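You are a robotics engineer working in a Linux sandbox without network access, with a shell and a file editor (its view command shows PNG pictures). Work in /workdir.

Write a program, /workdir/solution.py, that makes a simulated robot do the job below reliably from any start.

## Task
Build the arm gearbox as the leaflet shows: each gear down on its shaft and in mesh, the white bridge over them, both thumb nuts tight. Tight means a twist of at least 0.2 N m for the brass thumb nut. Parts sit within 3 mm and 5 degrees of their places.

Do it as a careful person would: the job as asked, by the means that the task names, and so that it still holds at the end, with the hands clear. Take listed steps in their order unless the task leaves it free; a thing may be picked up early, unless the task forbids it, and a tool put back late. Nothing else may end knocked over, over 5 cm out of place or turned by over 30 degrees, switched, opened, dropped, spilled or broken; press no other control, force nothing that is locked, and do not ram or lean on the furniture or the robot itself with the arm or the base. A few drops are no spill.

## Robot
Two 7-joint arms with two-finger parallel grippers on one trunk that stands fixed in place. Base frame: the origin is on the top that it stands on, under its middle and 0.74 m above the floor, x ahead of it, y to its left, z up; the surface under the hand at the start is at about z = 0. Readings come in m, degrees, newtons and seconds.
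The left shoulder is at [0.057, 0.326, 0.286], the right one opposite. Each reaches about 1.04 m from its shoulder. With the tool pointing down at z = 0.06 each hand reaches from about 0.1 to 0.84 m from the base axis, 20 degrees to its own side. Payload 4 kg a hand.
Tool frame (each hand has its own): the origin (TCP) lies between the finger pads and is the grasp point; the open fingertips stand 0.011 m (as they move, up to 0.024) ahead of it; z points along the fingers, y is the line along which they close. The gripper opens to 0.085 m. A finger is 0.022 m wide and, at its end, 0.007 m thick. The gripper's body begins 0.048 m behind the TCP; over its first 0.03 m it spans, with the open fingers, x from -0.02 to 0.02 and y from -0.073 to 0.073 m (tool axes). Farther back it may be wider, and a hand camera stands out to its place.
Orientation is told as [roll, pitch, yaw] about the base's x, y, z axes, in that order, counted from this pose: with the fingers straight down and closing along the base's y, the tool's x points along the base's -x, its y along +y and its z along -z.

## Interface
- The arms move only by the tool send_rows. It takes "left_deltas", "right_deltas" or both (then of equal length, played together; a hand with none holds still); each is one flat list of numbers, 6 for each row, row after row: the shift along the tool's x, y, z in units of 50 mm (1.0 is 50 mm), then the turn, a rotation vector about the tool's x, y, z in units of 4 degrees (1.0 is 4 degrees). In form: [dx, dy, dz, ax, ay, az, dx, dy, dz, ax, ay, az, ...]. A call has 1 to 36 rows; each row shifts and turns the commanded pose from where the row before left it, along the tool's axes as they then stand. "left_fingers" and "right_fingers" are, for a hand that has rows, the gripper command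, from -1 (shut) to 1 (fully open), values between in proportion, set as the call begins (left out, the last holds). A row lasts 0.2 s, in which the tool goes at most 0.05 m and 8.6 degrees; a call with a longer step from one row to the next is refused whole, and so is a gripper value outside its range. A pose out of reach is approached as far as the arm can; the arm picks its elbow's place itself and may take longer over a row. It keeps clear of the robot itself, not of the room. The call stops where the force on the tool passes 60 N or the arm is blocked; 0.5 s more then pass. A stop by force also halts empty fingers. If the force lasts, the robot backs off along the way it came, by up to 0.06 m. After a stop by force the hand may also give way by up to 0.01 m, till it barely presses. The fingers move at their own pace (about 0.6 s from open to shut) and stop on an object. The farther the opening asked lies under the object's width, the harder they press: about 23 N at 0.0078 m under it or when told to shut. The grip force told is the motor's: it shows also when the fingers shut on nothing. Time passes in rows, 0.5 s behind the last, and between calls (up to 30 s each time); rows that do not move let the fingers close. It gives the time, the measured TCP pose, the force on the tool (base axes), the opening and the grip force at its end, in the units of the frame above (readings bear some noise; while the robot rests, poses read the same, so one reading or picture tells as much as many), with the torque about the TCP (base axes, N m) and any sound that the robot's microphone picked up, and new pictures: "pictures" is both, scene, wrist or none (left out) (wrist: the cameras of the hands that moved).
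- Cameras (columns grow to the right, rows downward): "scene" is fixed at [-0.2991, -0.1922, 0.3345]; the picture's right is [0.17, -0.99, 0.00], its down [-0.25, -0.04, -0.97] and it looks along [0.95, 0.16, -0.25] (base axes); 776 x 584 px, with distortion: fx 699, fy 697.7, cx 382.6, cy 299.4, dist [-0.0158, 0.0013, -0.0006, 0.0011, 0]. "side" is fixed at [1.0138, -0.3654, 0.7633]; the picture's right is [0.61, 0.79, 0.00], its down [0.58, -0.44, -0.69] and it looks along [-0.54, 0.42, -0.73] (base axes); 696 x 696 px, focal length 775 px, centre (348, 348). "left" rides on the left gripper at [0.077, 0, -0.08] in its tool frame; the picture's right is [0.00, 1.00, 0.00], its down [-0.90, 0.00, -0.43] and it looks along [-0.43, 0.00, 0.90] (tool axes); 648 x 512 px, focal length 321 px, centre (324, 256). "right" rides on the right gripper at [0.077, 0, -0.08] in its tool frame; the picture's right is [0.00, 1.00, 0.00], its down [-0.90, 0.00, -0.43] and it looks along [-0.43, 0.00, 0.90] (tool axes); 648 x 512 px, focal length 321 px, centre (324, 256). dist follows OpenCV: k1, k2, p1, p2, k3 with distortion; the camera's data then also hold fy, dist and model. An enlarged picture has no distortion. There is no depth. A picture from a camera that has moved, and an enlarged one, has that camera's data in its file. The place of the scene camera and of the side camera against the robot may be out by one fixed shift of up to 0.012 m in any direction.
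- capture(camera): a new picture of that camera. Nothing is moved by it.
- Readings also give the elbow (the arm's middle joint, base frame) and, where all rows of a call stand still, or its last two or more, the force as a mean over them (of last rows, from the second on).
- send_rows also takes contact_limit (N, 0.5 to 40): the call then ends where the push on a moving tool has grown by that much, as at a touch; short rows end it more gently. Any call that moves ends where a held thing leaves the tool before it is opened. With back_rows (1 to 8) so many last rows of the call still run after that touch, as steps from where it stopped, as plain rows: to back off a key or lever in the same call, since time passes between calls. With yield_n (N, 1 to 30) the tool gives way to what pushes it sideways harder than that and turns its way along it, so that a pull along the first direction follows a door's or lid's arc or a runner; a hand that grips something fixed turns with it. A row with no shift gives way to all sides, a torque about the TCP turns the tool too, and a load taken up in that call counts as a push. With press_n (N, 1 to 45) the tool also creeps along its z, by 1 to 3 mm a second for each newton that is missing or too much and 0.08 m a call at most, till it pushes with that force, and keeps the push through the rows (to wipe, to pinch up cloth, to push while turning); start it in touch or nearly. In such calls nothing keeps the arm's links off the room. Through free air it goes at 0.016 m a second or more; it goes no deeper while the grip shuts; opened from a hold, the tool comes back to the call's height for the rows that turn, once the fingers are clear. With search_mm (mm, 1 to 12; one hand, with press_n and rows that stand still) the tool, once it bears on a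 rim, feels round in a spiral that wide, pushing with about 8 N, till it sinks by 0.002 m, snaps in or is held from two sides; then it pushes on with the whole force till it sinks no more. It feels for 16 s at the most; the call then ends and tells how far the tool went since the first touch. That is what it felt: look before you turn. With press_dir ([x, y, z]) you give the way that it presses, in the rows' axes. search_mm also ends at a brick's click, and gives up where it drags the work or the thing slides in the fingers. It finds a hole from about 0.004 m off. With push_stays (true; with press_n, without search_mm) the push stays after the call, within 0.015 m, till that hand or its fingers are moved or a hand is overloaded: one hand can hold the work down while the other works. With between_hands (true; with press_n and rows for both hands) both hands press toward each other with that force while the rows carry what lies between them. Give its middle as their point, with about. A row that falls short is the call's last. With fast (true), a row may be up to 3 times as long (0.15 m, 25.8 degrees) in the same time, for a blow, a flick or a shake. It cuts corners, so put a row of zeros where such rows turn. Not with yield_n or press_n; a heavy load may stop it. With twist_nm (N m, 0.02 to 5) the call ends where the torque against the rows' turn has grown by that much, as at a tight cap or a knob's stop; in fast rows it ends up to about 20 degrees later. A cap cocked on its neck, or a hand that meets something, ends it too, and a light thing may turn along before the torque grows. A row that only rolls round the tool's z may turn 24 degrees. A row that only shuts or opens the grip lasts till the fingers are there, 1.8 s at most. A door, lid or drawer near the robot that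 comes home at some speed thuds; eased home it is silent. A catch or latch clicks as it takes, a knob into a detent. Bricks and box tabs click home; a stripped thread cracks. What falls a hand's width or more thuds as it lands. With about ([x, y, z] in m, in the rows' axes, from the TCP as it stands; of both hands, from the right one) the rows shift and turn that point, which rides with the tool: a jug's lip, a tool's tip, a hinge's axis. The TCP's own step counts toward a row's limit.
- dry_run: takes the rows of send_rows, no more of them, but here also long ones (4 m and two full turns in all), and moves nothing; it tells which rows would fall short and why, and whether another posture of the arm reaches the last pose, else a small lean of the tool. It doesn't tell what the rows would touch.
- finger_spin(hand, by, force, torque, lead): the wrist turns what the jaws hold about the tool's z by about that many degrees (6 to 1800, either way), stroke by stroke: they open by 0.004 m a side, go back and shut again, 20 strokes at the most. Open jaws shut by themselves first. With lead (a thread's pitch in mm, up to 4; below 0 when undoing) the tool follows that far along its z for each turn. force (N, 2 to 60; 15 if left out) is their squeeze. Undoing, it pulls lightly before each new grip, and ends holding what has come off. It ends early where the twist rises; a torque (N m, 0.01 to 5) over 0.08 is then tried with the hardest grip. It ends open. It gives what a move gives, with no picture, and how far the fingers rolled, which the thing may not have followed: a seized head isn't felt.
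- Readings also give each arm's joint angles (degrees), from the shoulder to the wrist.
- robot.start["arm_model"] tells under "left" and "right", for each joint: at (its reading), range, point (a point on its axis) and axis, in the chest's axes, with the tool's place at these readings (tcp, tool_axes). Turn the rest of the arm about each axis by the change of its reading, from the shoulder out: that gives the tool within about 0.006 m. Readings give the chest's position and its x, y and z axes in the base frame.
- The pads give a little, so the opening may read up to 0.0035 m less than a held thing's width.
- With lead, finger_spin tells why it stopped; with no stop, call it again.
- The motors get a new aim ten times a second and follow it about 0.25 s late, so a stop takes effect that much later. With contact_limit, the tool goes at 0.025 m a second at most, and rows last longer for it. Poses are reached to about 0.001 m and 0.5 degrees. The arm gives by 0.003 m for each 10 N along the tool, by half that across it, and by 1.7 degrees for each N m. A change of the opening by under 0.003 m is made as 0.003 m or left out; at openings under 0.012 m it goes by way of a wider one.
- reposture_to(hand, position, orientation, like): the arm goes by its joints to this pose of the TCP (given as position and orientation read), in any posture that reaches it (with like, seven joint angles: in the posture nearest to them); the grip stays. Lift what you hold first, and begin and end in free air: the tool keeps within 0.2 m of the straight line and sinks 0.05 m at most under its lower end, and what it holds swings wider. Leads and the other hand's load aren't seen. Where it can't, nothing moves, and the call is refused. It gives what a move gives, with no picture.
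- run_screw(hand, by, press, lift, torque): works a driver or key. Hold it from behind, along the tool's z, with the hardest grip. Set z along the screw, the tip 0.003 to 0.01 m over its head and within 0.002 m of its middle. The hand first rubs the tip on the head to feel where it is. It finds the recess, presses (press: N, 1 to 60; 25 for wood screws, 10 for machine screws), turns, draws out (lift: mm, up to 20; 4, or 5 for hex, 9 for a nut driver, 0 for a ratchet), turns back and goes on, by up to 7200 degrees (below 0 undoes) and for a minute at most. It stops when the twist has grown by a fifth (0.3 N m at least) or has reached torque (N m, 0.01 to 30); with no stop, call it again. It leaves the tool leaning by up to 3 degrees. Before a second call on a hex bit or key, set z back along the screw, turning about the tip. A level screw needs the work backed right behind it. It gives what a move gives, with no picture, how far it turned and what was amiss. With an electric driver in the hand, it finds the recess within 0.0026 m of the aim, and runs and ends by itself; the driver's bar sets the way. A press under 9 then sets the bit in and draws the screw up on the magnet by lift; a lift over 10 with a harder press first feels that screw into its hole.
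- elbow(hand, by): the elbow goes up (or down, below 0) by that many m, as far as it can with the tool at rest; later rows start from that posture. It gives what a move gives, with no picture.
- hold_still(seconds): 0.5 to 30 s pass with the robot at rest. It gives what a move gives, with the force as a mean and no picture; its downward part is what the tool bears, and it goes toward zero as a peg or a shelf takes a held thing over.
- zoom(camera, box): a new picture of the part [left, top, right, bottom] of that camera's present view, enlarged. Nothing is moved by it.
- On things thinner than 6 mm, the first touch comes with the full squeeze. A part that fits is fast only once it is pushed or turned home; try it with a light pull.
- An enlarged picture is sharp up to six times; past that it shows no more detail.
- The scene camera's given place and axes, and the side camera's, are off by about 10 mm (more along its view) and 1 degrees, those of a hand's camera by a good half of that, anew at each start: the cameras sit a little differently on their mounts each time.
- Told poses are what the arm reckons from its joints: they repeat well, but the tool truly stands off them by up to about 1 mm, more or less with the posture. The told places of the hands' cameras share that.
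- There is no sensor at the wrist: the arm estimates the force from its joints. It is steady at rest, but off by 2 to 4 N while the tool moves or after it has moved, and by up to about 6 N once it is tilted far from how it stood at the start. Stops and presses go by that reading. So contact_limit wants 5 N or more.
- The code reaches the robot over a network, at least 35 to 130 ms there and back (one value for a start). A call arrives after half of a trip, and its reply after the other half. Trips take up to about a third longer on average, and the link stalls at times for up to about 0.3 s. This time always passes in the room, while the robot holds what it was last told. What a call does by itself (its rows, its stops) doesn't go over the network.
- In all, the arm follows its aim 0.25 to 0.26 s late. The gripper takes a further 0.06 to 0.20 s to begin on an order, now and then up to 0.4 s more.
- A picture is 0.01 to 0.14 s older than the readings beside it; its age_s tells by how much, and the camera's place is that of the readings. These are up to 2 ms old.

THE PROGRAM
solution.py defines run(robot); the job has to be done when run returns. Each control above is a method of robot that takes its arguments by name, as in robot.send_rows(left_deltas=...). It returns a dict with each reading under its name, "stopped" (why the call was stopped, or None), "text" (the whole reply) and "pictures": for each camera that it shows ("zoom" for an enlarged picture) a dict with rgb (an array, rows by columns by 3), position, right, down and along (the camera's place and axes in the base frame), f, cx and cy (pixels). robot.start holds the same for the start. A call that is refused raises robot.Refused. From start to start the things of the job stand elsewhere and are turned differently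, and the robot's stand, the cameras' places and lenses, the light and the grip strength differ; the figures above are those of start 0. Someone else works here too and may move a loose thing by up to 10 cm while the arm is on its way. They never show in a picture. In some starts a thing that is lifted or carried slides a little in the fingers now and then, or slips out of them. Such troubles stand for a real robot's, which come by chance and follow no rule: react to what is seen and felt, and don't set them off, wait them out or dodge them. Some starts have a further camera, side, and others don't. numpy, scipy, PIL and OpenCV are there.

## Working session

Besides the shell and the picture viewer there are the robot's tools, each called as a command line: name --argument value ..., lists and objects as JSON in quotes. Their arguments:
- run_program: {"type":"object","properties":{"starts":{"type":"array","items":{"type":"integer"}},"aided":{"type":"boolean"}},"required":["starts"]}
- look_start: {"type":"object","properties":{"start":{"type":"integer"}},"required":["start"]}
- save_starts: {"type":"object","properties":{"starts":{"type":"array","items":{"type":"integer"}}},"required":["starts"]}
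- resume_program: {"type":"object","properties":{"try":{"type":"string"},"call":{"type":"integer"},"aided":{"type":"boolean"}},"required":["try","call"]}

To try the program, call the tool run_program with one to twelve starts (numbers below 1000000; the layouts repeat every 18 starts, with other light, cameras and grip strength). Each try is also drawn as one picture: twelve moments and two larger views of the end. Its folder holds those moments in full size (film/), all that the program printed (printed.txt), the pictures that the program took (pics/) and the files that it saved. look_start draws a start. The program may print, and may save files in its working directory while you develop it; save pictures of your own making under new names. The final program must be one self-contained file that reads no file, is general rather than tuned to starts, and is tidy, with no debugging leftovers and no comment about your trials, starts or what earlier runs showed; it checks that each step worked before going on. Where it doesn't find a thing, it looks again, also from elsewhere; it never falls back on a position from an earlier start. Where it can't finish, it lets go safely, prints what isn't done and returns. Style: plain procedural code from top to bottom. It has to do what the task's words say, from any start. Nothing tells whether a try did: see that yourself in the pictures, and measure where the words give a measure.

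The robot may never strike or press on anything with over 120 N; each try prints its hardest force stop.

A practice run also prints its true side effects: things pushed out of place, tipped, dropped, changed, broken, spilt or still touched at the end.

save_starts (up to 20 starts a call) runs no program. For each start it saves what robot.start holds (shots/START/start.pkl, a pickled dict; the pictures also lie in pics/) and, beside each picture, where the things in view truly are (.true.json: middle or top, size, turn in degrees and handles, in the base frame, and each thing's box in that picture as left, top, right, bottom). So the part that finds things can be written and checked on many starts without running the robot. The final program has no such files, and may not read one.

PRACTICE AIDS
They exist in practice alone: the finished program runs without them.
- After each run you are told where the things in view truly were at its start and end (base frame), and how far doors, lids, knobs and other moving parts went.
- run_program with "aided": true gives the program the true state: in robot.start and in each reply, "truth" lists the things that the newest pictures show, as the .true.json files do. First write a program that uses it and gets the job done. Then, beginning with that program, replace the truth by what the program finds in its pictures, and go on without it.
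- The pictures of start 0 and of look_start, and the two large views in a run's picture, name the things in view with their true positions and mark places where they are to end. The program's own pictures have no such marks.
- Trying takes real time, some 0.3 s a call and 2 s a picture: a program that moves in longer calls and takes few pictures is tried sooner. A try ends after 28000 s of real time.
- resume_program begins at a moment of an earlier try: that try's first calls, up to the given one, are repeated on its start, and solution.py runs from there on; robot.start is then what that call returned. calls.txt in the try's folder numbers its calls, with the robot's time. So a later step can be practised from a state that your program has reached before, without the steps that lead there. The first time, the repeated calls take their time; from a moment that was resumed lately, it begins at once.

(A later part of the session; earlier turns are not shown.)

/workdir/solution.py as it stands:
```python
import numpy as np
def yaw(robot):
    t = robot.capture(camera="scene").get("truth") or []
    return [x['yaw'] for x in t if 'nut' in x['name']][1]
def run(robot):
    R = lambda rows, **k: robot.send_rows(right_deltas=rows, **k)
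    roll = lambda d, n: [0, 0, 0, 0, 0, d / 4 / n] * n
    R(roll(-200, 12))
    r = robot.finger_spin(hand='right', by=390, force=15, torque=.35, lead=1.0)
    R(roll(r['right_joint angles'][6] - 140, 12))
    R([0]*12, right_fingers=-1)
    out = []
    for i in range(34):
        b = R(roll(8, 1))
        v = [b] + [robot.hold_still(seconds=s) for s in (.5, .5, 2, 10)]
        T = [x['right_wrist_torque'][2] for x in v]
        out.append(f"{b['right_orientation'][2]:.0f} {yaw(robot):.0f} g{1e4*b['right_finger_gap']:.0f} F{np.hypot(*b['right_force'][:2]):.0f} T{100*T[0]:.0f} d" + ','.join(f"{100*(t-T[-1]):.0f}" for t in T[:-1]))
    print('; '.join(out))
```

```bash
cd /workdir && cat mk.sh && wc -l src/*.py && cat src/a_base.py
```

```text
cd /workdir; cat src/*.py > dev/sol.py; cat src/*.py dev/tail_log.py dev/${1:-run_full}.py > solution.py; python3 -c "import solution"
  379 src/a_base.py
  302 src/b_see.py
  129 src/c_fit.py
  188 src/d_find.py
  168 src/e_grasp.py
  175 src/f_build.py
 1341 total
"""Builds the arm gearbox: four gears, the bridge and two thumb nuts, in the leaflet's order.

Lengths are in m and angles in degrees. A pose is a pair (position, 3 x 3 axes) in the base frame.
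The board's and the frame's axes: x along the shafts from the motor end, y toward the leaflet, z up.
"""
from functools import cache
from itertools import product
from types import SimpleNamespace

import cv2
import numpy as np
from scipy import ndimage
from scipy.optimize import least_squares
from scipy.spatial.transform import Rotation

X, Y, Z = np.eye(3)
ORIGIN = (np.zeros(3), np.eye(3))
ALL_WAYS = np.array([[np.sqrt(1 - z * z) * np.cos(2.4 * i), np.sqrt(1 - z * z) * np.sin(2.4 * i), z]
                     for i, z in enumerate(np.linspace(1, -1, 500))])
DOWN = np.diag([-1.0, 1.0, -1.0])
SIDE = {"left": 1, "right": -1}
CAMERA_MOUNT = (np.array([0.077, 0.0, -0.08]),
                Rotation.from_matrix(np.c_[[0, 1, 0], [-0.9032, 0, -0.4292], [-0.4292, 0, 0.9032]]).as_matrix())
# The gripper's body, the camera, the wrist's sensor and the wrist, as boxes in the tool's axes.
HAND_BOXES = (([-0.02, -0.073, -0.08], [0.02, 0.073, -0.048]), ([-0.055, -0.038, -0.15], [0.038, 0.038, -0.072]),
              ([0.03, -0.024, -0.115], [0.1, 0.024, -0.068]), ([0.03, -0.046, -0.165], [0.085, 0.046, -0.12]),
              ([-0.042, -0.042, -0.35], [0.042, 0.042, -0.15]))
OPEN = 0.085
TRAVEL_Z = 0.18
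SET_DOWN_PITCH = (-42, 60)

BOARD_HALF, BOARD_TOP, BOARD_COLOUR = np.array([0.36, 0.15]), 0.01, np.array([0.77, 1.0, 1.13])
FRAME_ON_BOARD = np.array([0.0, -0.03, 0.0])
LEAFLET_FOOT, LEAFLET_LEAN = 0.195, 28.0
RESTS, WALLS = (0.162, 0.288), (0.6, 0.44)
PLATE_HALF, PLATE_TOP, PLATE_UNDER = np.array([0.104, 0.03]), 0.064, 0.058
AROUND_FRAME = [[x, y, z] for x in (-0.125, 0.125) for y in (-0.055, 0.055) for z in (0.07, 0.1)]
POSTS, POST_TOP, STUD_TOP = (-0.0918, 0.0918), 0.103, 0.12
# For each gear: its shaft's place along the frame, and the heights of the shaft's collar and tip.
SHAFTS = {"pinion": (-0.0516, 0.065, 0.086), "blue gear": (-0.0172, 0.065, 0.11),
          "yellow gear": (0.0172, 0.0745, 0.11), "green gear": (0.0516, 0.084, 0.11)}

# A part's origin is the middle of its underside. Rings and rims are level circles (x, y, z, radius): the rings span
# its outline, the rims are sharp edges on its upper or lower face. Holds are (height, width), the best one first.
BORE = [(0, 0, 0.018, 0.00314), (0, 0, 0, 0.00314)]
WHEEL = [(0, 0, 0.0006, 0.0254), (0, 0, 0.0069, 0.0257), (0, 0, 0.018, 0.011)]
PINION = SimpleNamespace(name="pinion", colour="orange", holds=[(0.0135, 0.015), (0.004, 0.023)],
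                         rims=[*BORE, (0, 0, 0.018, 0.00755)],
                         rings=[(0, 0, 0.0004, 0.0112), (0, 0, 0.0067, 0.0116), (0, 0, 0.018, 0.0075)])
BLUE, YELLOW, GREEN = (SimpleNamespace(name=colour + " gear", colour=colour, holds=[(0.0135, 0.023), (0.004, 0.051)],
                                       rims=BORE, rings=WHEEL) for colour in ("blue", "yellow", "green"))
BRIDGE = SimpleNamespace(name="bridge", colour="white", holds=[(0.0025, 0.024)],
                         rims=[(s * x, 0, 0.009, 0.00325) for x in (0.0172, 0.0516, 0.0918) for s in (-1, 1)],
                         rings=[(x, y, z, 0) for x in (-0.103, 0.103) for y in (-0.012, 0.012) for z in (0, 0.009)])
NUT = SimpleNamespace(name="thumb nut", colour="yellow", holds=[(0.0097, 0.0265)],
                      rims=[(0, 0, 0.014, 0.0033), (0, 0, 0.014, 0.0128), (0, 0, 0, 0.0033), (0, 0, 0.004, 0.0128)],
                      rings=[(0, 0, 0, 0.006), (0, 0, 0.0046, 0.01325), (0, 0, 0.0132, 0.01325)])


class Trouble(Exception):
    """A step did not work out."""


# ---------------------------------------------------------------- geometry

def unit(v):
    return np.asarray(v, float) / (np.linalg.norm(v, axis=-1, keepdims=True) + 1e-12)


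def turn(axis, degrees):
    return Rotation.from_rotvec(unit(axis) * np.radians(degrees)).as_matrix()


def turn_by(vector):
    return Rotation.from_rotvec(vector).as_matrix()


def wrap(degrees):
    return (degrees + 180) % 360 - 180


def heading_of(v):
    return np.degrees(np.arctan2(v[1], v[0]))


def angle_between(a, b):
    return np.degrees(np.arccos(np.clip(unit(a) @ unit(b), -1, 1)))


def angle_about(a, b, axis):
    return np.degrees(np.arctan2(np.cross(a, b) @ axis, a @ b - (a @ axis) * (b @ axis)))


def swing(a, b):
    """The rotation vector that takes direction a to direction b by the shortest way."""
    return unit(np.cross(a, b) + 1e-9 * X) * np.radians(angle_between(a, b))


def out_of(pose, points):
    return np.asarray(points) @ pose[1].T + pose[0]


def into(pose, points):
    return (np.asarray(points) - pose[0]) @ pose[1]


def chain(outer, inner):
    return out_of(outer, inner[0]), outer[1] @ inner[1]


def inverse(pose):
    return -pose[0] @ pose[1], pose[1].T


def shifted(pose, shift):
    return pose[0] + shift, pose[1]


def at_height(pose, z):
    return np.array([pose[0][0], pose[0][1], z]), pose[1]


def on_table(pose):
    return pose[0] * [1, 1, 0], turn(Z, heading_of(pose[1][:, 0]))


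def nudged(pose, change):
    """The pose shifted along and turned about its own axes by the six numbers of change."""
    return chain(pose, (change[:3], turn_by(change[3:6])))


def between(a, b, t):
    return a[0] + t * (b[0] - a[0]), a[1] @ turn_by(t * Rotation.from_matrix(a[1].T @ b[1]).as_rotvec())


def box(pose, low, high):
    low, high = np.minimum(low, high), np.maximum(low, high)
    return (out_of(pose, (low + high) / 2), pose[1]), (high - low) / 2


def cylinder(pose, x, radius, low, high):
    return (out_of(pose, [x, 0, (low + high) / 2]), pose[1]), np.array([radius, (high - low) / 2])


def part_solid(part, pose, margin=0.0):
    rings = np.array(part.rings)
    if part is BRIDGE:
        return box(pose, rings[0, :3] - margin, rings[-1, :3] + margin)
    return cylinder(pose, 0, rings[:, 3].max() + margin, -margin, rings[-1, 2] + margin)


def distance_to(solid, points):
    """How far the points are outside a box (three half sizes) or a cylinder (radius, half height)."""
    pose, half = solid
    local = np.abs(into(pose, points))
    if len(half) == 2:
        local = np.stack([np.hypot(local[..., 0], local[..., 1]), local[..., 2]], -1)
    beyond = local - half
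    return np.linalg.norm(np.maximum(beyond, 0), axis=-1) + np.minimum(beyond.max(-1), 0)


def hidden(eye, points, solids, margin=0.0):
    """Which of the points the box around one of the solids hides from the eye."""
    result = np.zeros(len(points), bool)
    for pose, half in solids:
        start, half = into(pose, eye), half[[0, -2, -1]]
        way = into(pose, points) - start + 1e-12
        a, b = (-half - margin - start) / way, (half + margin - start) / way
        enter, leave = np.minimum(a, b).max(1), np.maximum(a, b).min(1)
        result |= (enter < leave) & (enter < 0.995) & (leave > 0)
    return result


# ---------------------------------------------------------------- the arms

def fingertip(gap):
    """How far the fingertips stand ahead of the TCP at this opening."""
    return np.interp(gap, [0, 0.025, 0.04, 0.05, 0.06, 0.073, 0.085],
                     [0.0244, 0.024, 0.0227, 0.0212, 0.0187, 0.0152, 0.011])


def finger_boxes(tool, gap):
    tip, half = fingertip(gap), gap / 2
    return [box(tool, [-x, s * inner, back], [x, s * outer, front]) for s in (-1, 1)
            for x, inner, outer, back, front in ((0.011, half, half + 0.0075, tip - 0.038, tip),
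                                                 (0.009, half, half + 0.015, tip - 0.038, tip - 0.006),
                                                 (0.019, half, half + 0.032, -0.06, tip - 0.037))]


def camera_toward(heading, pitch=0.0):
    """Tool axes with the fingers down and the camera on the side of this heading."""
    return turn(Z, heading - 180) @ DOWN @ turn(Y, pitch)


def arm_lengths(start, hand):
    model = start["arm_model"][hand]
    joints = np.array(model["point"])
    return SimpleNamespace(shoulder=np.r_[joints[0, :2], joints[1, 2]] + start["chest position"],
                           upper=np.linalg.norm(joints[3] - joints[1]), fore=np.linalg.norm(joints[5] - joints[3]),
                           hand=np.linalg.norm(model["tcp"] - joints[5]))


def posture(job, hand, tool):
    """The joint angles that reach this pose with the elbow straight up."""
    arm, along = job.arms[hand], tool[1][:, 2]
    wrist = tool[0] - arm.hand * along - arm.shoulder
    span, outward = np.linalg.norm(wrist), unit(wrist * [1, 1, 0])
    bend = np.arccos(np.clip((span ** 2 - arm.upper ** 2 - arm.fore ** 2) / (2 * arm.upper * arm.fore), -1, 1))
    lean = np.arccos(wrist[2] / span) - np.arctan2(arm.fore * np.sin(bend), arm.upper + arm.fore * np.cos(bend))
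    fore = np.sin(lean + bend) * outward + np.cos(lean + bend) * Z
    hinge = unit(np.cross(fore, along))
    s = SIDE[hand]
    return np.array([-s * heading_of(wrist), np.degrees(lean), 0.0, np.degrees(bend),
                     s * angle_about(np.cross(Z, outward), hinge, fore), angle_between(fore, along),
                     s * angle_about(-hinge, tool[1][:, 1], along)])


def strain(job, hand, tool):
    """About 0 for a pose that the arm takes with ease, more near its limits, infinite beyond them."""
    heading, _, _, bend, roll, flex, twist = np.abs(posture(job, hand, tool))
    wrist = tool[0] - job.arms[hand].hand * tool[1][:, 2]
    across = -min(SIDE[hand] * tool[0][1], SIDE[hand] * wrist[1])
    if not (22 < bend < 141 and 16 < flex < 110 and roll < 80 and twist < 155 and heading < 100 and across < 0.27):
        return np.inf
    return ((twist / 130) ** 4 + (roll / 70) ** 4 + max(0, 28 - flex) / 12 + max(0, 40 - bend) / 20
            + max(0, bend - 135) / 12 + max(0, across - 0.12) / 0.05)


def lattice(solid, spacing):
    pose, half = solid
    steps = [np.linspace(-h, h, int(2 * h / spacing) + 2) for h in half[[0, -2, -1]]]
    return out_of(pose, np.stack(np.meshgrid(*steps), -1).reshape(-1, 3))


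@cache
def hand_points(gap):
    """Points all over the fingers, and all over the rest of the hand, in the tool's axes."""
    return (np.concatenate([lattice(solid, 0.012) for solid in finger_boxes(ORIGIN, gap)]),
            np.concatenate([lattice(box(ORIGIN, low, high), 0.03) for low, high in HAND_BOXES]))


def room_at(tool, points, solids):
    placed = out_of(tool, points)
    return min(distance_to(solid, placed).min() for solid in solids)


def measured(job, hand):
    axes = Rotation.from_euler("xyz", job.now[hand + "_orientation"], degrees=True).as_matrix() @ DOWN
    return np.array(job.now[hand + "_position"], float), axes


def gap_of(job, hand):
    return job.now[hand + "_finger_gap"]


def follow(job, hand, poses, gap=None, **options):
    """Takes the tool through the poses, one a row, and tells why it was stopped, if it was.

    Rows count from the commanded pose, which no reading gives: job.aim keeps track of it.
    """
    if gap is not None:
        options[hand + "_fingers"] = float(np.clip(2 * gap / OPEN - 1, -1, 1))
    for first in range(0, len(poses), 36):
        begin, rows = job.aim[hand], []
        last = begin
        for pose in poses[first:first + 36]:
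            shift, axes = chain(inverse(last), pose)
            rows += [*(shift / 0.05), *(Rotation.from_matrix(axes).as_rotvec(degrees=True) / 4)]
            last = pose
        job.now = job.robot.send_rows(**{hand + "_deltas": [float(v) for v in rows]}, **options)
        here = measured(job, hand)
        miss = np.r_[into(last, here[0]), Rotation.from_matrix(last[1].T @ here[1]).as_rotvec()]
        way = unit(last[0] - begin[0])
        if "row's line" in (job.now["stopped"] or "") and np.allclose(begin[1], last[1], atol=0.02):
            job.aim[hand] = (begin[0] + way * (way @ (here[0] - begin[0])), last[1])
        elif job.now["stopped"] or "press_n" in options or np.linalg.norm(miss * [1, 1, 1, 0.1, 0.1, 0.1]) > 0.004:
            job.aim[hand] = here
        else:
            job.aim[hand] = nudged(last, 0.25 * miss)
            continue
        return job.now["stopped"] or (None if "press_n" in options else "the hand fell short")
    return None


def way_to(job, hand, goal, step):
    begin = job.aim[hand]
    turned = np.degrees(Rotation.from_matrix(begin[1].T @ goal[1]).magnitude())
    count = int(max(np.linalg.norm(goal[0] - begin[0]) / step, turned / 8)) + 1
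    return [between(begin, goal, i / count) for i in range(1, count + 1)]


def move(job, hand, goal, gap=None, step=0.03, **options):
    """A short, straight move through free air."""
    stopped = follow(job, hand, way_to(job, hand, goal, step), gap, **options)
    if stopped:
        raise Trouble(f"the {hand} hand did not get there ({stopped})")


def feel(job, hand, goal, force=6.0, step=0.004):
    """A slow move that ends at a touch; tells whether it touched."""
    return bool(follow(job, hand, way_to(job, hand, goal, step), contact_limit=force))


def press(job, hand, poses, force, **options):
    """Follows the poses while pushing straight down, however the tool leans."""
    follow(job, hand, poses, press_n=force, press_dir=(-Z @ job.aim[hand][1]).tolist(), **options)


def set_fingers(job, hand, gap):
    follow(job, hand, [job.aim[hand]] * 2, gap)


def settle(job):
    job.now = job.robot.hold_still(seconds=0.5)


def take_posture(job, hand, pose, joints=None):
    joints = posture(job, hand, pose) if joints is None else joints
    angles = Rotation.from_matrix(pose[1] @ DOWN).as_euler("xyz", degrees=True)
    job.now = job.robot.reposture_to(hand=hand, position=pose[0].tolist(), orientation=angles.tolist(),
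                                     like=joints.tolist())
    job.aim[hand] = measured(job, hand) if job.now["stopped"] else pose
    if job.now["stopped"]:
        raise Trouble(f"the {hand} hand did not get there ({job.now['stopped']})")


def cross(job, hand, goal):
    """A long move, made by the joints in short legs: rows would let the elbow swing out toward the walls."""
    begin, arm = job.aim[hand], job.arms[hand]
    first, last = (posture(job, hand, pose)[6] for pose in (begin, goal))
    count = int(np.linalg.norm(goal[0] - begin[0]) / 0.17) + 1
    for t in np.arange(1, count) / count:
        place = begin[0] + t * (goal[0] - begin[0])
        axes = turn_by(t * swing(begin[1][:, 2], goal[1][:, 2])) @ begin[1]
        outward = (place - arm.hand * axes[:, 2] - arm.shoulder) * [1, 1, 0]
        place += unit(outward) * max(0, 0.25 - np.linalg.norm(outward))
        twist = first + t * (last - first) - posture(job, hand, (place, axes))[6]
        take_posture(job, hand, (place, axes @ turn(Z, SIDE[hand] * twist)))
    take_posture(job, hand, goal)


def rise(job, hand):
    if job.aim[hand][0][2] < TRAVEL_Z - 0.01:
        move(job, hand, at_height(job.aim[hand], TRAVEL_Z))


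def travel(job, hand, goal):
    """Up, across above everything on the board, and down to the goal. The other hand is parked first."""
    if job.working not in (None, hand):
        park(job, job.working)
    job.working = hand
    rise(job, hand)
    if job.part is None and gap_of(job, hand) < OPEN - 0.01:
        set_fingers(job, hand, OPEN)
    above = at_height(goal, max(TRAVEL_Z, goal[0][2]))
    if np.linalg.norm(above[0] - job.aim[hand][0]) > 0.002 or not np.allclose(above[1], job.aim[hand][1], atol=0.02):
        cross(job, hand, above)
    if goal[0][2] < TRAVEL_Z:
        move(job, hand, goal)


def parking(hand):
    return np.array([0.3, 0.4 * SIDE[hand], 0.31]), camera_toward(0)


def park(job, hand):
    travel(job, hand, parking(hand))
    job.working = None


def fold(job, hand):
    """Folds the arm up over its own base, with the elbow low and the wrist bent the way it is."""
    folded = np.array([0.15, 0.33 * SIDE[hand], 0.27]), camera_toward(25 * SIDE[hand])
    joints = posture(job, hand, folded)
    if job.now[hand + "_joint angles"][5] < 0:
        joints[4:] = np.copysign(170, job.now[hand + "_joint angles"][4]), -joints[5], wrap(joints[6] + 180)
    take_posture(job, hand, folded, joints)
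```

```bash
cd /workdir && cat src/b_see.py
```

```text
# ---------------------------------------------------------------- pictures

def view_of(picture, eye=None, gains=1):
    """A picture with its camera; the eye's axes are the picture's right, its down and the way it looks."""
    told = (np.array(picture["position"]), np.c_[picture["right"], picture["down"], picture["along"]])
    rgb = cv2.GaussianBlur((picture["rgb"] * gains).astype(np.float32), (0, 0), 0.9)
    return SimpleNamespace(rgb=rgb, eye=eye or told, f=picture["f"], size=np.array(rgb.shape[1::-1]),
                           centre=np.array([picture["cx"], picture["cy"]]) - 0.5, screens=[])


def pixels_of(view, points, eye=None):
    local = into(eye or view.eye, points)
    return view.centre + view.f * local[..., :2] / np.maximum(local[..., 2:], 1e-3)


def rays_of(view, pixels):
    flat = (np.asarray(pixels) - view.centre) / view.f
    return unit(np.concatenate([flat, np.ones_like(flat[..., :1])], -1) @ view.eye[1].T)


def in_picture(view, pixels, border=2):
    return ((pixels >= border) & (pixels <= view.size - 1 - border)).all(-1)


def sample(image, pixels):
    """The image's values at a two-dimensional array of pixels."""
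    pixels = pixels.astype(np.float32)
    if pixels.size == 0:
        return np.zeros(pixels.shape[:2] + image.shape[2:])
    return cv2.remap(image, pixels[..., 0], pixels[..., 1], cv2.INTER_CUBIC, borderMode=cv2.BORDER_REPLICATE)


def ball(centre, radius):
    return centre + radius * np.r_[np.eye(3), -np.eye(3)]


def look(job, hand, points=None):
    """A picture by the hand's camera, enlarged to the points if there are any."""
    settle(job)
    tool = measured(job, hand)
    eye = chain(tool, job.mount.get(hand, CAMERA_MOUNT))
    if points is None:
        picture = job.robot.capture(camera=hand)["pictures"][hand]
    else:
        lens = job.lens[hand]
        pixels = np.clip(pixels_of(lens, points, eye), 0, lens.size)
        half = lens.size * np.clip((np.ptp(pixels, axis=0) / lens.size).max(), 1 / 6, 1) / 2
        middle = np.clip((pixels.min(0) + pixels.max(0)) / 2, half, lens.size - half)
        corners = [int(round(v)) for v in (*(middle - half), *(middle + half))]
        picture = job.robot.zoom(camera=hand, box=corners)["pictures"]["zoom"]
    view = view_of(picture, eye, job.gains.get(hand, 1))
    view.tool, view.screens = tool, finger_boxes(tool, gap_of(job, hand))
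    return view


def opened(mask, size):
    """The mask without what is thinner than this."""
    return cv2.morphologyEx(mask.astype(np.uint8), cv2.MORPH_OPEN, np.ones((size, size), np.uint8))


def colour_mask(view, colour):
    r, g, b = np.moveaxis(view.rgb + 3, 2, 0)
    if colour == "blue":
        return (b > 1.45 * g) & (b > 2.1 * r)
    if colour == "green":
        return (g > 1.5 * r) & (g > 1.22 * b)
    if colour == "orange":
        plain = (r > np.where(r > 225, 1.3, 1.45) * g) & (r > 1.8 * b)
        glaring = (r > 1.2 * g) & (r > 1.2 * b) & (r - g > 1.5 * (g - b)) & (r > 50)
        return plain | (opened(glaring & ~plain, 5) > 0)
    if colour == "yellow":
        return (g > np.where(g > 215, 1.35, 1.75) * b) & (r > 0.9 * g) & (r < 1.45 * g)
    return (r > 0.89 * g) & (r < 1.08 * g) & (b > 0.88 * g) & (b < 1.08 * g) & (g > 90)


def edge_normals(view, points, tangents):
    pixels = pixels_of(view, points)
    along = unit(pixels_of(view, points + 1e-4 * tangents) - pixels)
    return pixels, along[:, ::-1] * [-1, 1]


def nearest_edges(view, points, tangents, reach):
    """For points on a model's edges: those near a true edge, that edge's pixels, and the normals."""
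    pixels, normals = edge_normals(view, points, tangents)
    steps = np.arange(-reach - 1, reach + 1.01, 0.2)
    lines = sample(view.rgb, pixels[:, None] + normals[:, None] * steps[:, None])
    slope = np.linalg.norm(lines[:, 5:] - lines[:, :-5], axis=2)
    best = slope.argmax(1)
    good = in_picture(view, pixels, reach + 2) & (slope.max(1) > 4) & (best > 0) & (best < slope.shape[1] - 1)
    return points[good], (pixels + normals * (steps[best] + 0.5)[:, None])[good], normals[good]


def line_edge(a, b, count):
    a, b = np.array(a), np.array(b)
    return np.c_[a + np.linspace(0.06, 0.94, count)[:, None] * (b - a), np.tile(unit(b - a), (count, 1))]


def circle_edge(x, y, z, radius, count):
    t = np.linspace(0, 2 * np.pi, count, endpoint=False)
    return np.c_[x + radius * np.cos(t), y + radius * np.sin(t), z + 0 * t, -np.sin(t), np.cos(t), 0 * t]


def placed_edges(view, pose, edges, margin):
    """The points and tangents of a model's edges at this pose, without those behind the fingers."""
    points = out_of(pose, edges[:, :3])
    shown = ~hidden(view.eye[0], points, view.screens, margin)
    return points[shown], edges[shown, 3:] @ pose[1].T


# ---------------------------------------------------------------- the board and the frame

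def find_board(views):
    """The board's pose, from a plan of where the pictures show board and where bare table; or None."""
    cell, middle = 0.005, np.array([0.45, 0.0, 0.0])
    steps = np.arange(-130, 131) * cell
    grid = np.stack([*np.meshgrid(steps, steps, indexing="ij"), np.full((261, 261), BOARD_TOP)], -1)
    board, table = np.zeros((2, 261, 261), np.float32)
    for view in views:
        pixels = pixels_of(view, middle + grid)
        r, g, b = np.moveaxis(sample(view.rgb, pixels).clip(1), 2, 0)
        blueness = np.where((r < 0.92 * g) & (r > 0.6 * g) & (g > 45) & in_picture(view, pixels), np.log(b / g), 9)
        # The board is bluer than the table by a known step, whatever the camera's colour cast.
        split = max(np.arange(-0.06, 0.125, 0.01),
                    key=lambda s: sum(np.sqrt((np.abs(blueness - s - step) < 0.03).sum()) for step in (-0.08, 0.08)))
        board += np.abs(blueness - split - 0.11) < 0.09
        table += np.abs(blueness - split + 0.11) < 0.09

    def total(plan, length, width, y):
        sums = cv2.boxFilter(plan, -1, (int(width / cell) | 1, int(length / cell) | 1), normalize=False)
        return np.roll(sums, -round(y / cell), 1) * cell ** 2

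    best, found = 0.08, None
    for yaw in range(0, 360, 2):
        axes = turn(Z, yaw)
        where = (grid @ axes.T)[..., 1::-1] / cell + 130
        blue, green = sample(board, where), sample(table, where)
        # Neither shows under the frame and under the leaflet, which tells the board's two sides apart.
        score = (total(blue - green, *(2 * BOARD_HALF), 0) - 2 * total(blue, 0.2, 0.07, FRAME_ON_BOARD[1])
                 - total(green, 0.2, 0.12, LEAFLET_FOOT + 0.1))
        i, j = np.unravel_index(score.argmax(), score.shape)
        if score[i, j] > best:
            best, found = score[i, j], (middle + axes @ [steps[i], steps[j], 0], axes)
    return found


def frame_edges(eye, built):
    """The edges of the frame that show well from this place once these steps are done, in the frame's axes."""
    length, width = PLATE_HALF
    edges, rods = [], []
    for s in (-1, 1):
        z = PLATE_UNDER if s * eye[1] > width else PLATE_TOP
        edges.append(line_edge([-length, s * width, z], [length, s * width, z], 40))
        if s * eye[0] < length - 0.01:
            edges.append(line_edge([s * length, -width, PLATE_TOP], [s * length, width, PLATE_TOP], 16))
    for x in POSTS:
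        rods += [(x, 0.007, PLATE_TOP, POST_TOP), (x, 0.0029, POST_TOP, STUD_TOP)]
        edges += [circle_edge(x, 0, POST_TOP, 0.007, 16), circle_edge(x, 0, STUD_TOP, 0.002, 10)]
    for x, collar, tip in SHAFTS.values():
        rods.append((x, 0.003, collar, tip))
        edges += [circle_edge(x, 0, collar, 0.006, 12), circle_edge(x, 0, tip, 0.002, 10)]
    for x, radius, low, high in rods:
        aside = radius * unit(np.cross(Z, eye - x * X))
        edges += [line_edge([x, 0, low] + s * aside, [x, 0, high] + s * aside, 10) for s in (-1, 1)]
    edges = np.concatenate(edges)
    solids = [part_solid(step.part, step.seat) for step in built]
    edges = edges[~hidden(eye, edges[:, :3], solids, 0.001)]
    for i, step in enumerate(built):
        if step.part is BRIDGE:
            corners = np.array(BRIDGE.rings)[[1, 3, 7, 5, 1], :3]
            top = np.concatenate([circle_edge(*rim, 16) for rim in BRIDGE.rims]
                                 + [line_edge(a, b, 16) for a, b in zip(corners, corners[1:])])
            top[:, :3] += step.seat[0]
            edges = np.r_[edges, top[~hidden(eye, top[:, :3], solids[i + 1:], 0.001)]]
    return edges


def spot_frame(view, built, guess, reach):
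    """Where within reach of the guess the frame's edges lie best on those of this picture."""
    soft = cv2.GaussianBlur(view.rgb, (0, 0), 2.0)
    slopes = [cv2.Sobel(soft, cv2.CV_32F, *order, scale=1 / 8) for order in ((1, 0), (0, 1))]
    steps = np.arange(-reach, reach + 0.001, 0.0015)
    shifts = np.array([[x, y, 0] for x in steps for y in steps])
    best = (-1.0, guess)
    for yaw in np.linspace(-125 * reach, 125 * reach, int(reach / 0.012) * 2 + 3):
        pose = (guess[0], turn(Z, yaw) @ guess[1])
        points, tangents = placed_edges(view, pose, frame_edges(into(pose, view.eye[0]), built)[::2], 0.003)
        if len(points) < 10:
            continue
        normals = edge_normals(view, points, tangents)[1]
        pixels = pixels_of(view, points + shifts[:, None])
        across = sum(sample(slope, pixels) * normals[:, [k]] for k, slope in enumerate(slopes))
        score = (np.tanh(np.linalg.norm(across, axis=2) / 5) * in_picture(view, pixels)).mean(1)
        score -= 0.02 * np.linalg.norm(shifts, axis=1) / reach
        if score.max() > best[0]:
            best = (score.max(), shifted(pose, shifts[score.argmax()]))
    return best[1]


def fit_frame(views, built, guess, reach, known_mount=None):
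    """The camera's place on the hand and the frame's pose that explain all views, and the share of edges met."""
    def poses(change):
        return known_mount or nudged(CAMERA_MOUNT, change[:6]), nudged(guess, change[6:])

    def misses(change, matches):
        mount, frame = poses(change)
        errors = [((pixels_of(view, out_of(frame, points), chain(view.tool, mount)) - pixels) * normals).sum(1)
                  for view, (points, pixels, normals) in zip(views, matches)]
        return np.concatenate(errors + [change / [0.02, 0.02, 0.02, 0.03, 0.03, 0.03, 1, 1, 0.001, 0.003, 0.003, 1]])

    marks = np.repeat([[x, y, z] for x in POSTS for y, z in ((-0.03, 0.06), (0.03, 0.06), (0, 0.11))], 2, 0)
    matches = [(marks, pixels_of(view, out_of(spot_frame(view, built, guess, reach), marks)),
                np.tile(np.eye(2), (6, 1)) / 6) for view in views]
    change = least_squares(misses, np.zeros(12), args=(matches,), loss="soft_l1", x_scale=0.001).x
    for span in (10, 7, 5, 3, 2, 2) if len(views) > 1 else (4, 3, 2, 2):
        mount, frame = poses(change)
        matches, count = [], 0
        for view in views:
            view.eye = chain(view.tool, mount)
            points, tangents = placed_edges(view, frame, frame_edges(into(frame, view.eye[0]), built), 0.002)
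            count += in_picture(view, pixels_of(view, points)).sum()
            points, pixels, normals = nearest_edges(view, points, tangents, span)
            matches.append((into(frame, points), pixels, normals))
        fit = least_squares(misses, change, args=(matches,), loss="cauchy", f_scale=span / 4, x_scale=0.001)
        change = fit.x
    return *poses(change), (np.abs(fit.fun[:-12]) < 1).sum() / max(count, 100)


def white_balance(views, frame):
    """The gains that give the board around the frame its true colour."""
    points = out_of(frame, [[x, y, BOARD_TOP] for x in np.linspace(-0.15, 0.15, 20) for y in (-0.1, -0.08, 0.08, 0.1)])
    colours = []
    for view in views:
        pixels = pixels_of(view, points)
        shown = in_picture(view, pixels) & ~hidden(view.eye[0], points, view.screens, 0.01)
        colours += list(sample(view.rgb, pixels[None])[0][shown])
    colour = np.median(np.array(colours) / np.array(colours)[:, [1]].clip(1), 0)
    return BOARD_COLOUR / colour


def calibrate(job, hand):
    """Looks at the bare frame from several sides, to learn where it stands and how the camera sits on the hand."""
    guess = shifted(job.board, job.board[1] @ FRAME_ON_BOARD)
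    middle = guess[0] + 0.08 * Z
    outward = heading_of(middle - job.arms[hand].shoulder)
    for offset in (0, 20):
        views = []
        for heading, pitch, slant in ((-110, 0, 22), (-55, -15, 35), (0, 0, 12), (55, 15, 8), (110, 0, 28)):
            heading = outward + SIDE[hand] * (offset - heading)
            axes = camera_toward(heading, pitch)
            eye = middle + turn(Z, heading) @ turn(Y, slant) @ (0.21 * Z)
            place = eye - axes @ CAMERA_MOUNT[0]
            travel(job, hand, at_height((place, axes), max(place[2], TRAVEL_Z)))
            views.append(look(job, hand, out_of(guess, AROUND_FRAME)))
        fits = []
        for yaw in (0, 180):
            for view in views:
                view.eye = chain(view.tool, CAMERA_MOUNT)
            fits.append(fit_frame(views, [], (guess[0], turn(Z, yaw) @ guess[1]), 0.036))
        mount, frame, share = max(fits, key=lambda fit: fit[2])
        print(f"{hand} hand: frame at {frame[0].round(4)}, {share:.0%} of its edges met")
        if share > 0.45:
            job.mount[hand], job.frame = mount, frame
            job.board = on_table(shifted(frame, -frame[1] @ FRAME_ON_BOARD))
            job.gains[hand] = white_balance(views, frame)
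            return
    raise Trouble(f"the {hand} camera does not find the frame")


def get_ready(job):
    """Finds the board and brings the arms into working order. An arm on the leaflet's side stands under
    the wall shelf, where its elbow has no room: it only keeps out of the way."""
    views = [view_of(picture) for picture in job.robot.start["pictures"].values()]
    job.board = find_board(views)
    for hand in SIDE:
        if job.board is None:
            move(job, hand, (np.array([0.38, 0.14 * SIDE[hand], 0.32]), job.aim[hand][1]))
            views += [look(job, hand), view_of(job.robot.capture(camera="scene")["pictures"]["scene"])]
            job.board = find_board(views)
    if job.board is None:
        raise Trouble("the board is not to be seen")
    free = [hand for hand in SIDE if into(job.board, job.arms[hand].shoulder)[1] < LEAFLET_FOOT]
    for hand in SIDE:
        place, axes = job.aim[hand]
        if hand in free:
            move(job, hand, (np.array([0.36, 0.25 * SIDE[hand], 0.31]), axes))
        elif place[0] > 0.22:
            move(job, hand, at_height(job.aim[hand], np.clip(place[2], 0.31, 0.35)))
            fold(job, hand)
    for hand in free:
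        take_posture(job, hand, parking(hand), posture(job, hand, parking(hand)))
        job.hands.append(hand)


def new_job(robot):
    job = SimpleNamespace(robot=robot, now=robot.start, hands=[], working=None, mount={}, gains={},
                          board=None, frame=None, loose=[], built=[], part=None, held=None)
    job.arms = {hand: arm_lengths(robot.start, hand) for hand in SIDE}
    job.aim = {hand: measured(job, hand) for hand in SIDE}
    job.lens = {hand: view_of(robot.start["pictures"][hand]) for hand in SIDE}
    return job
```

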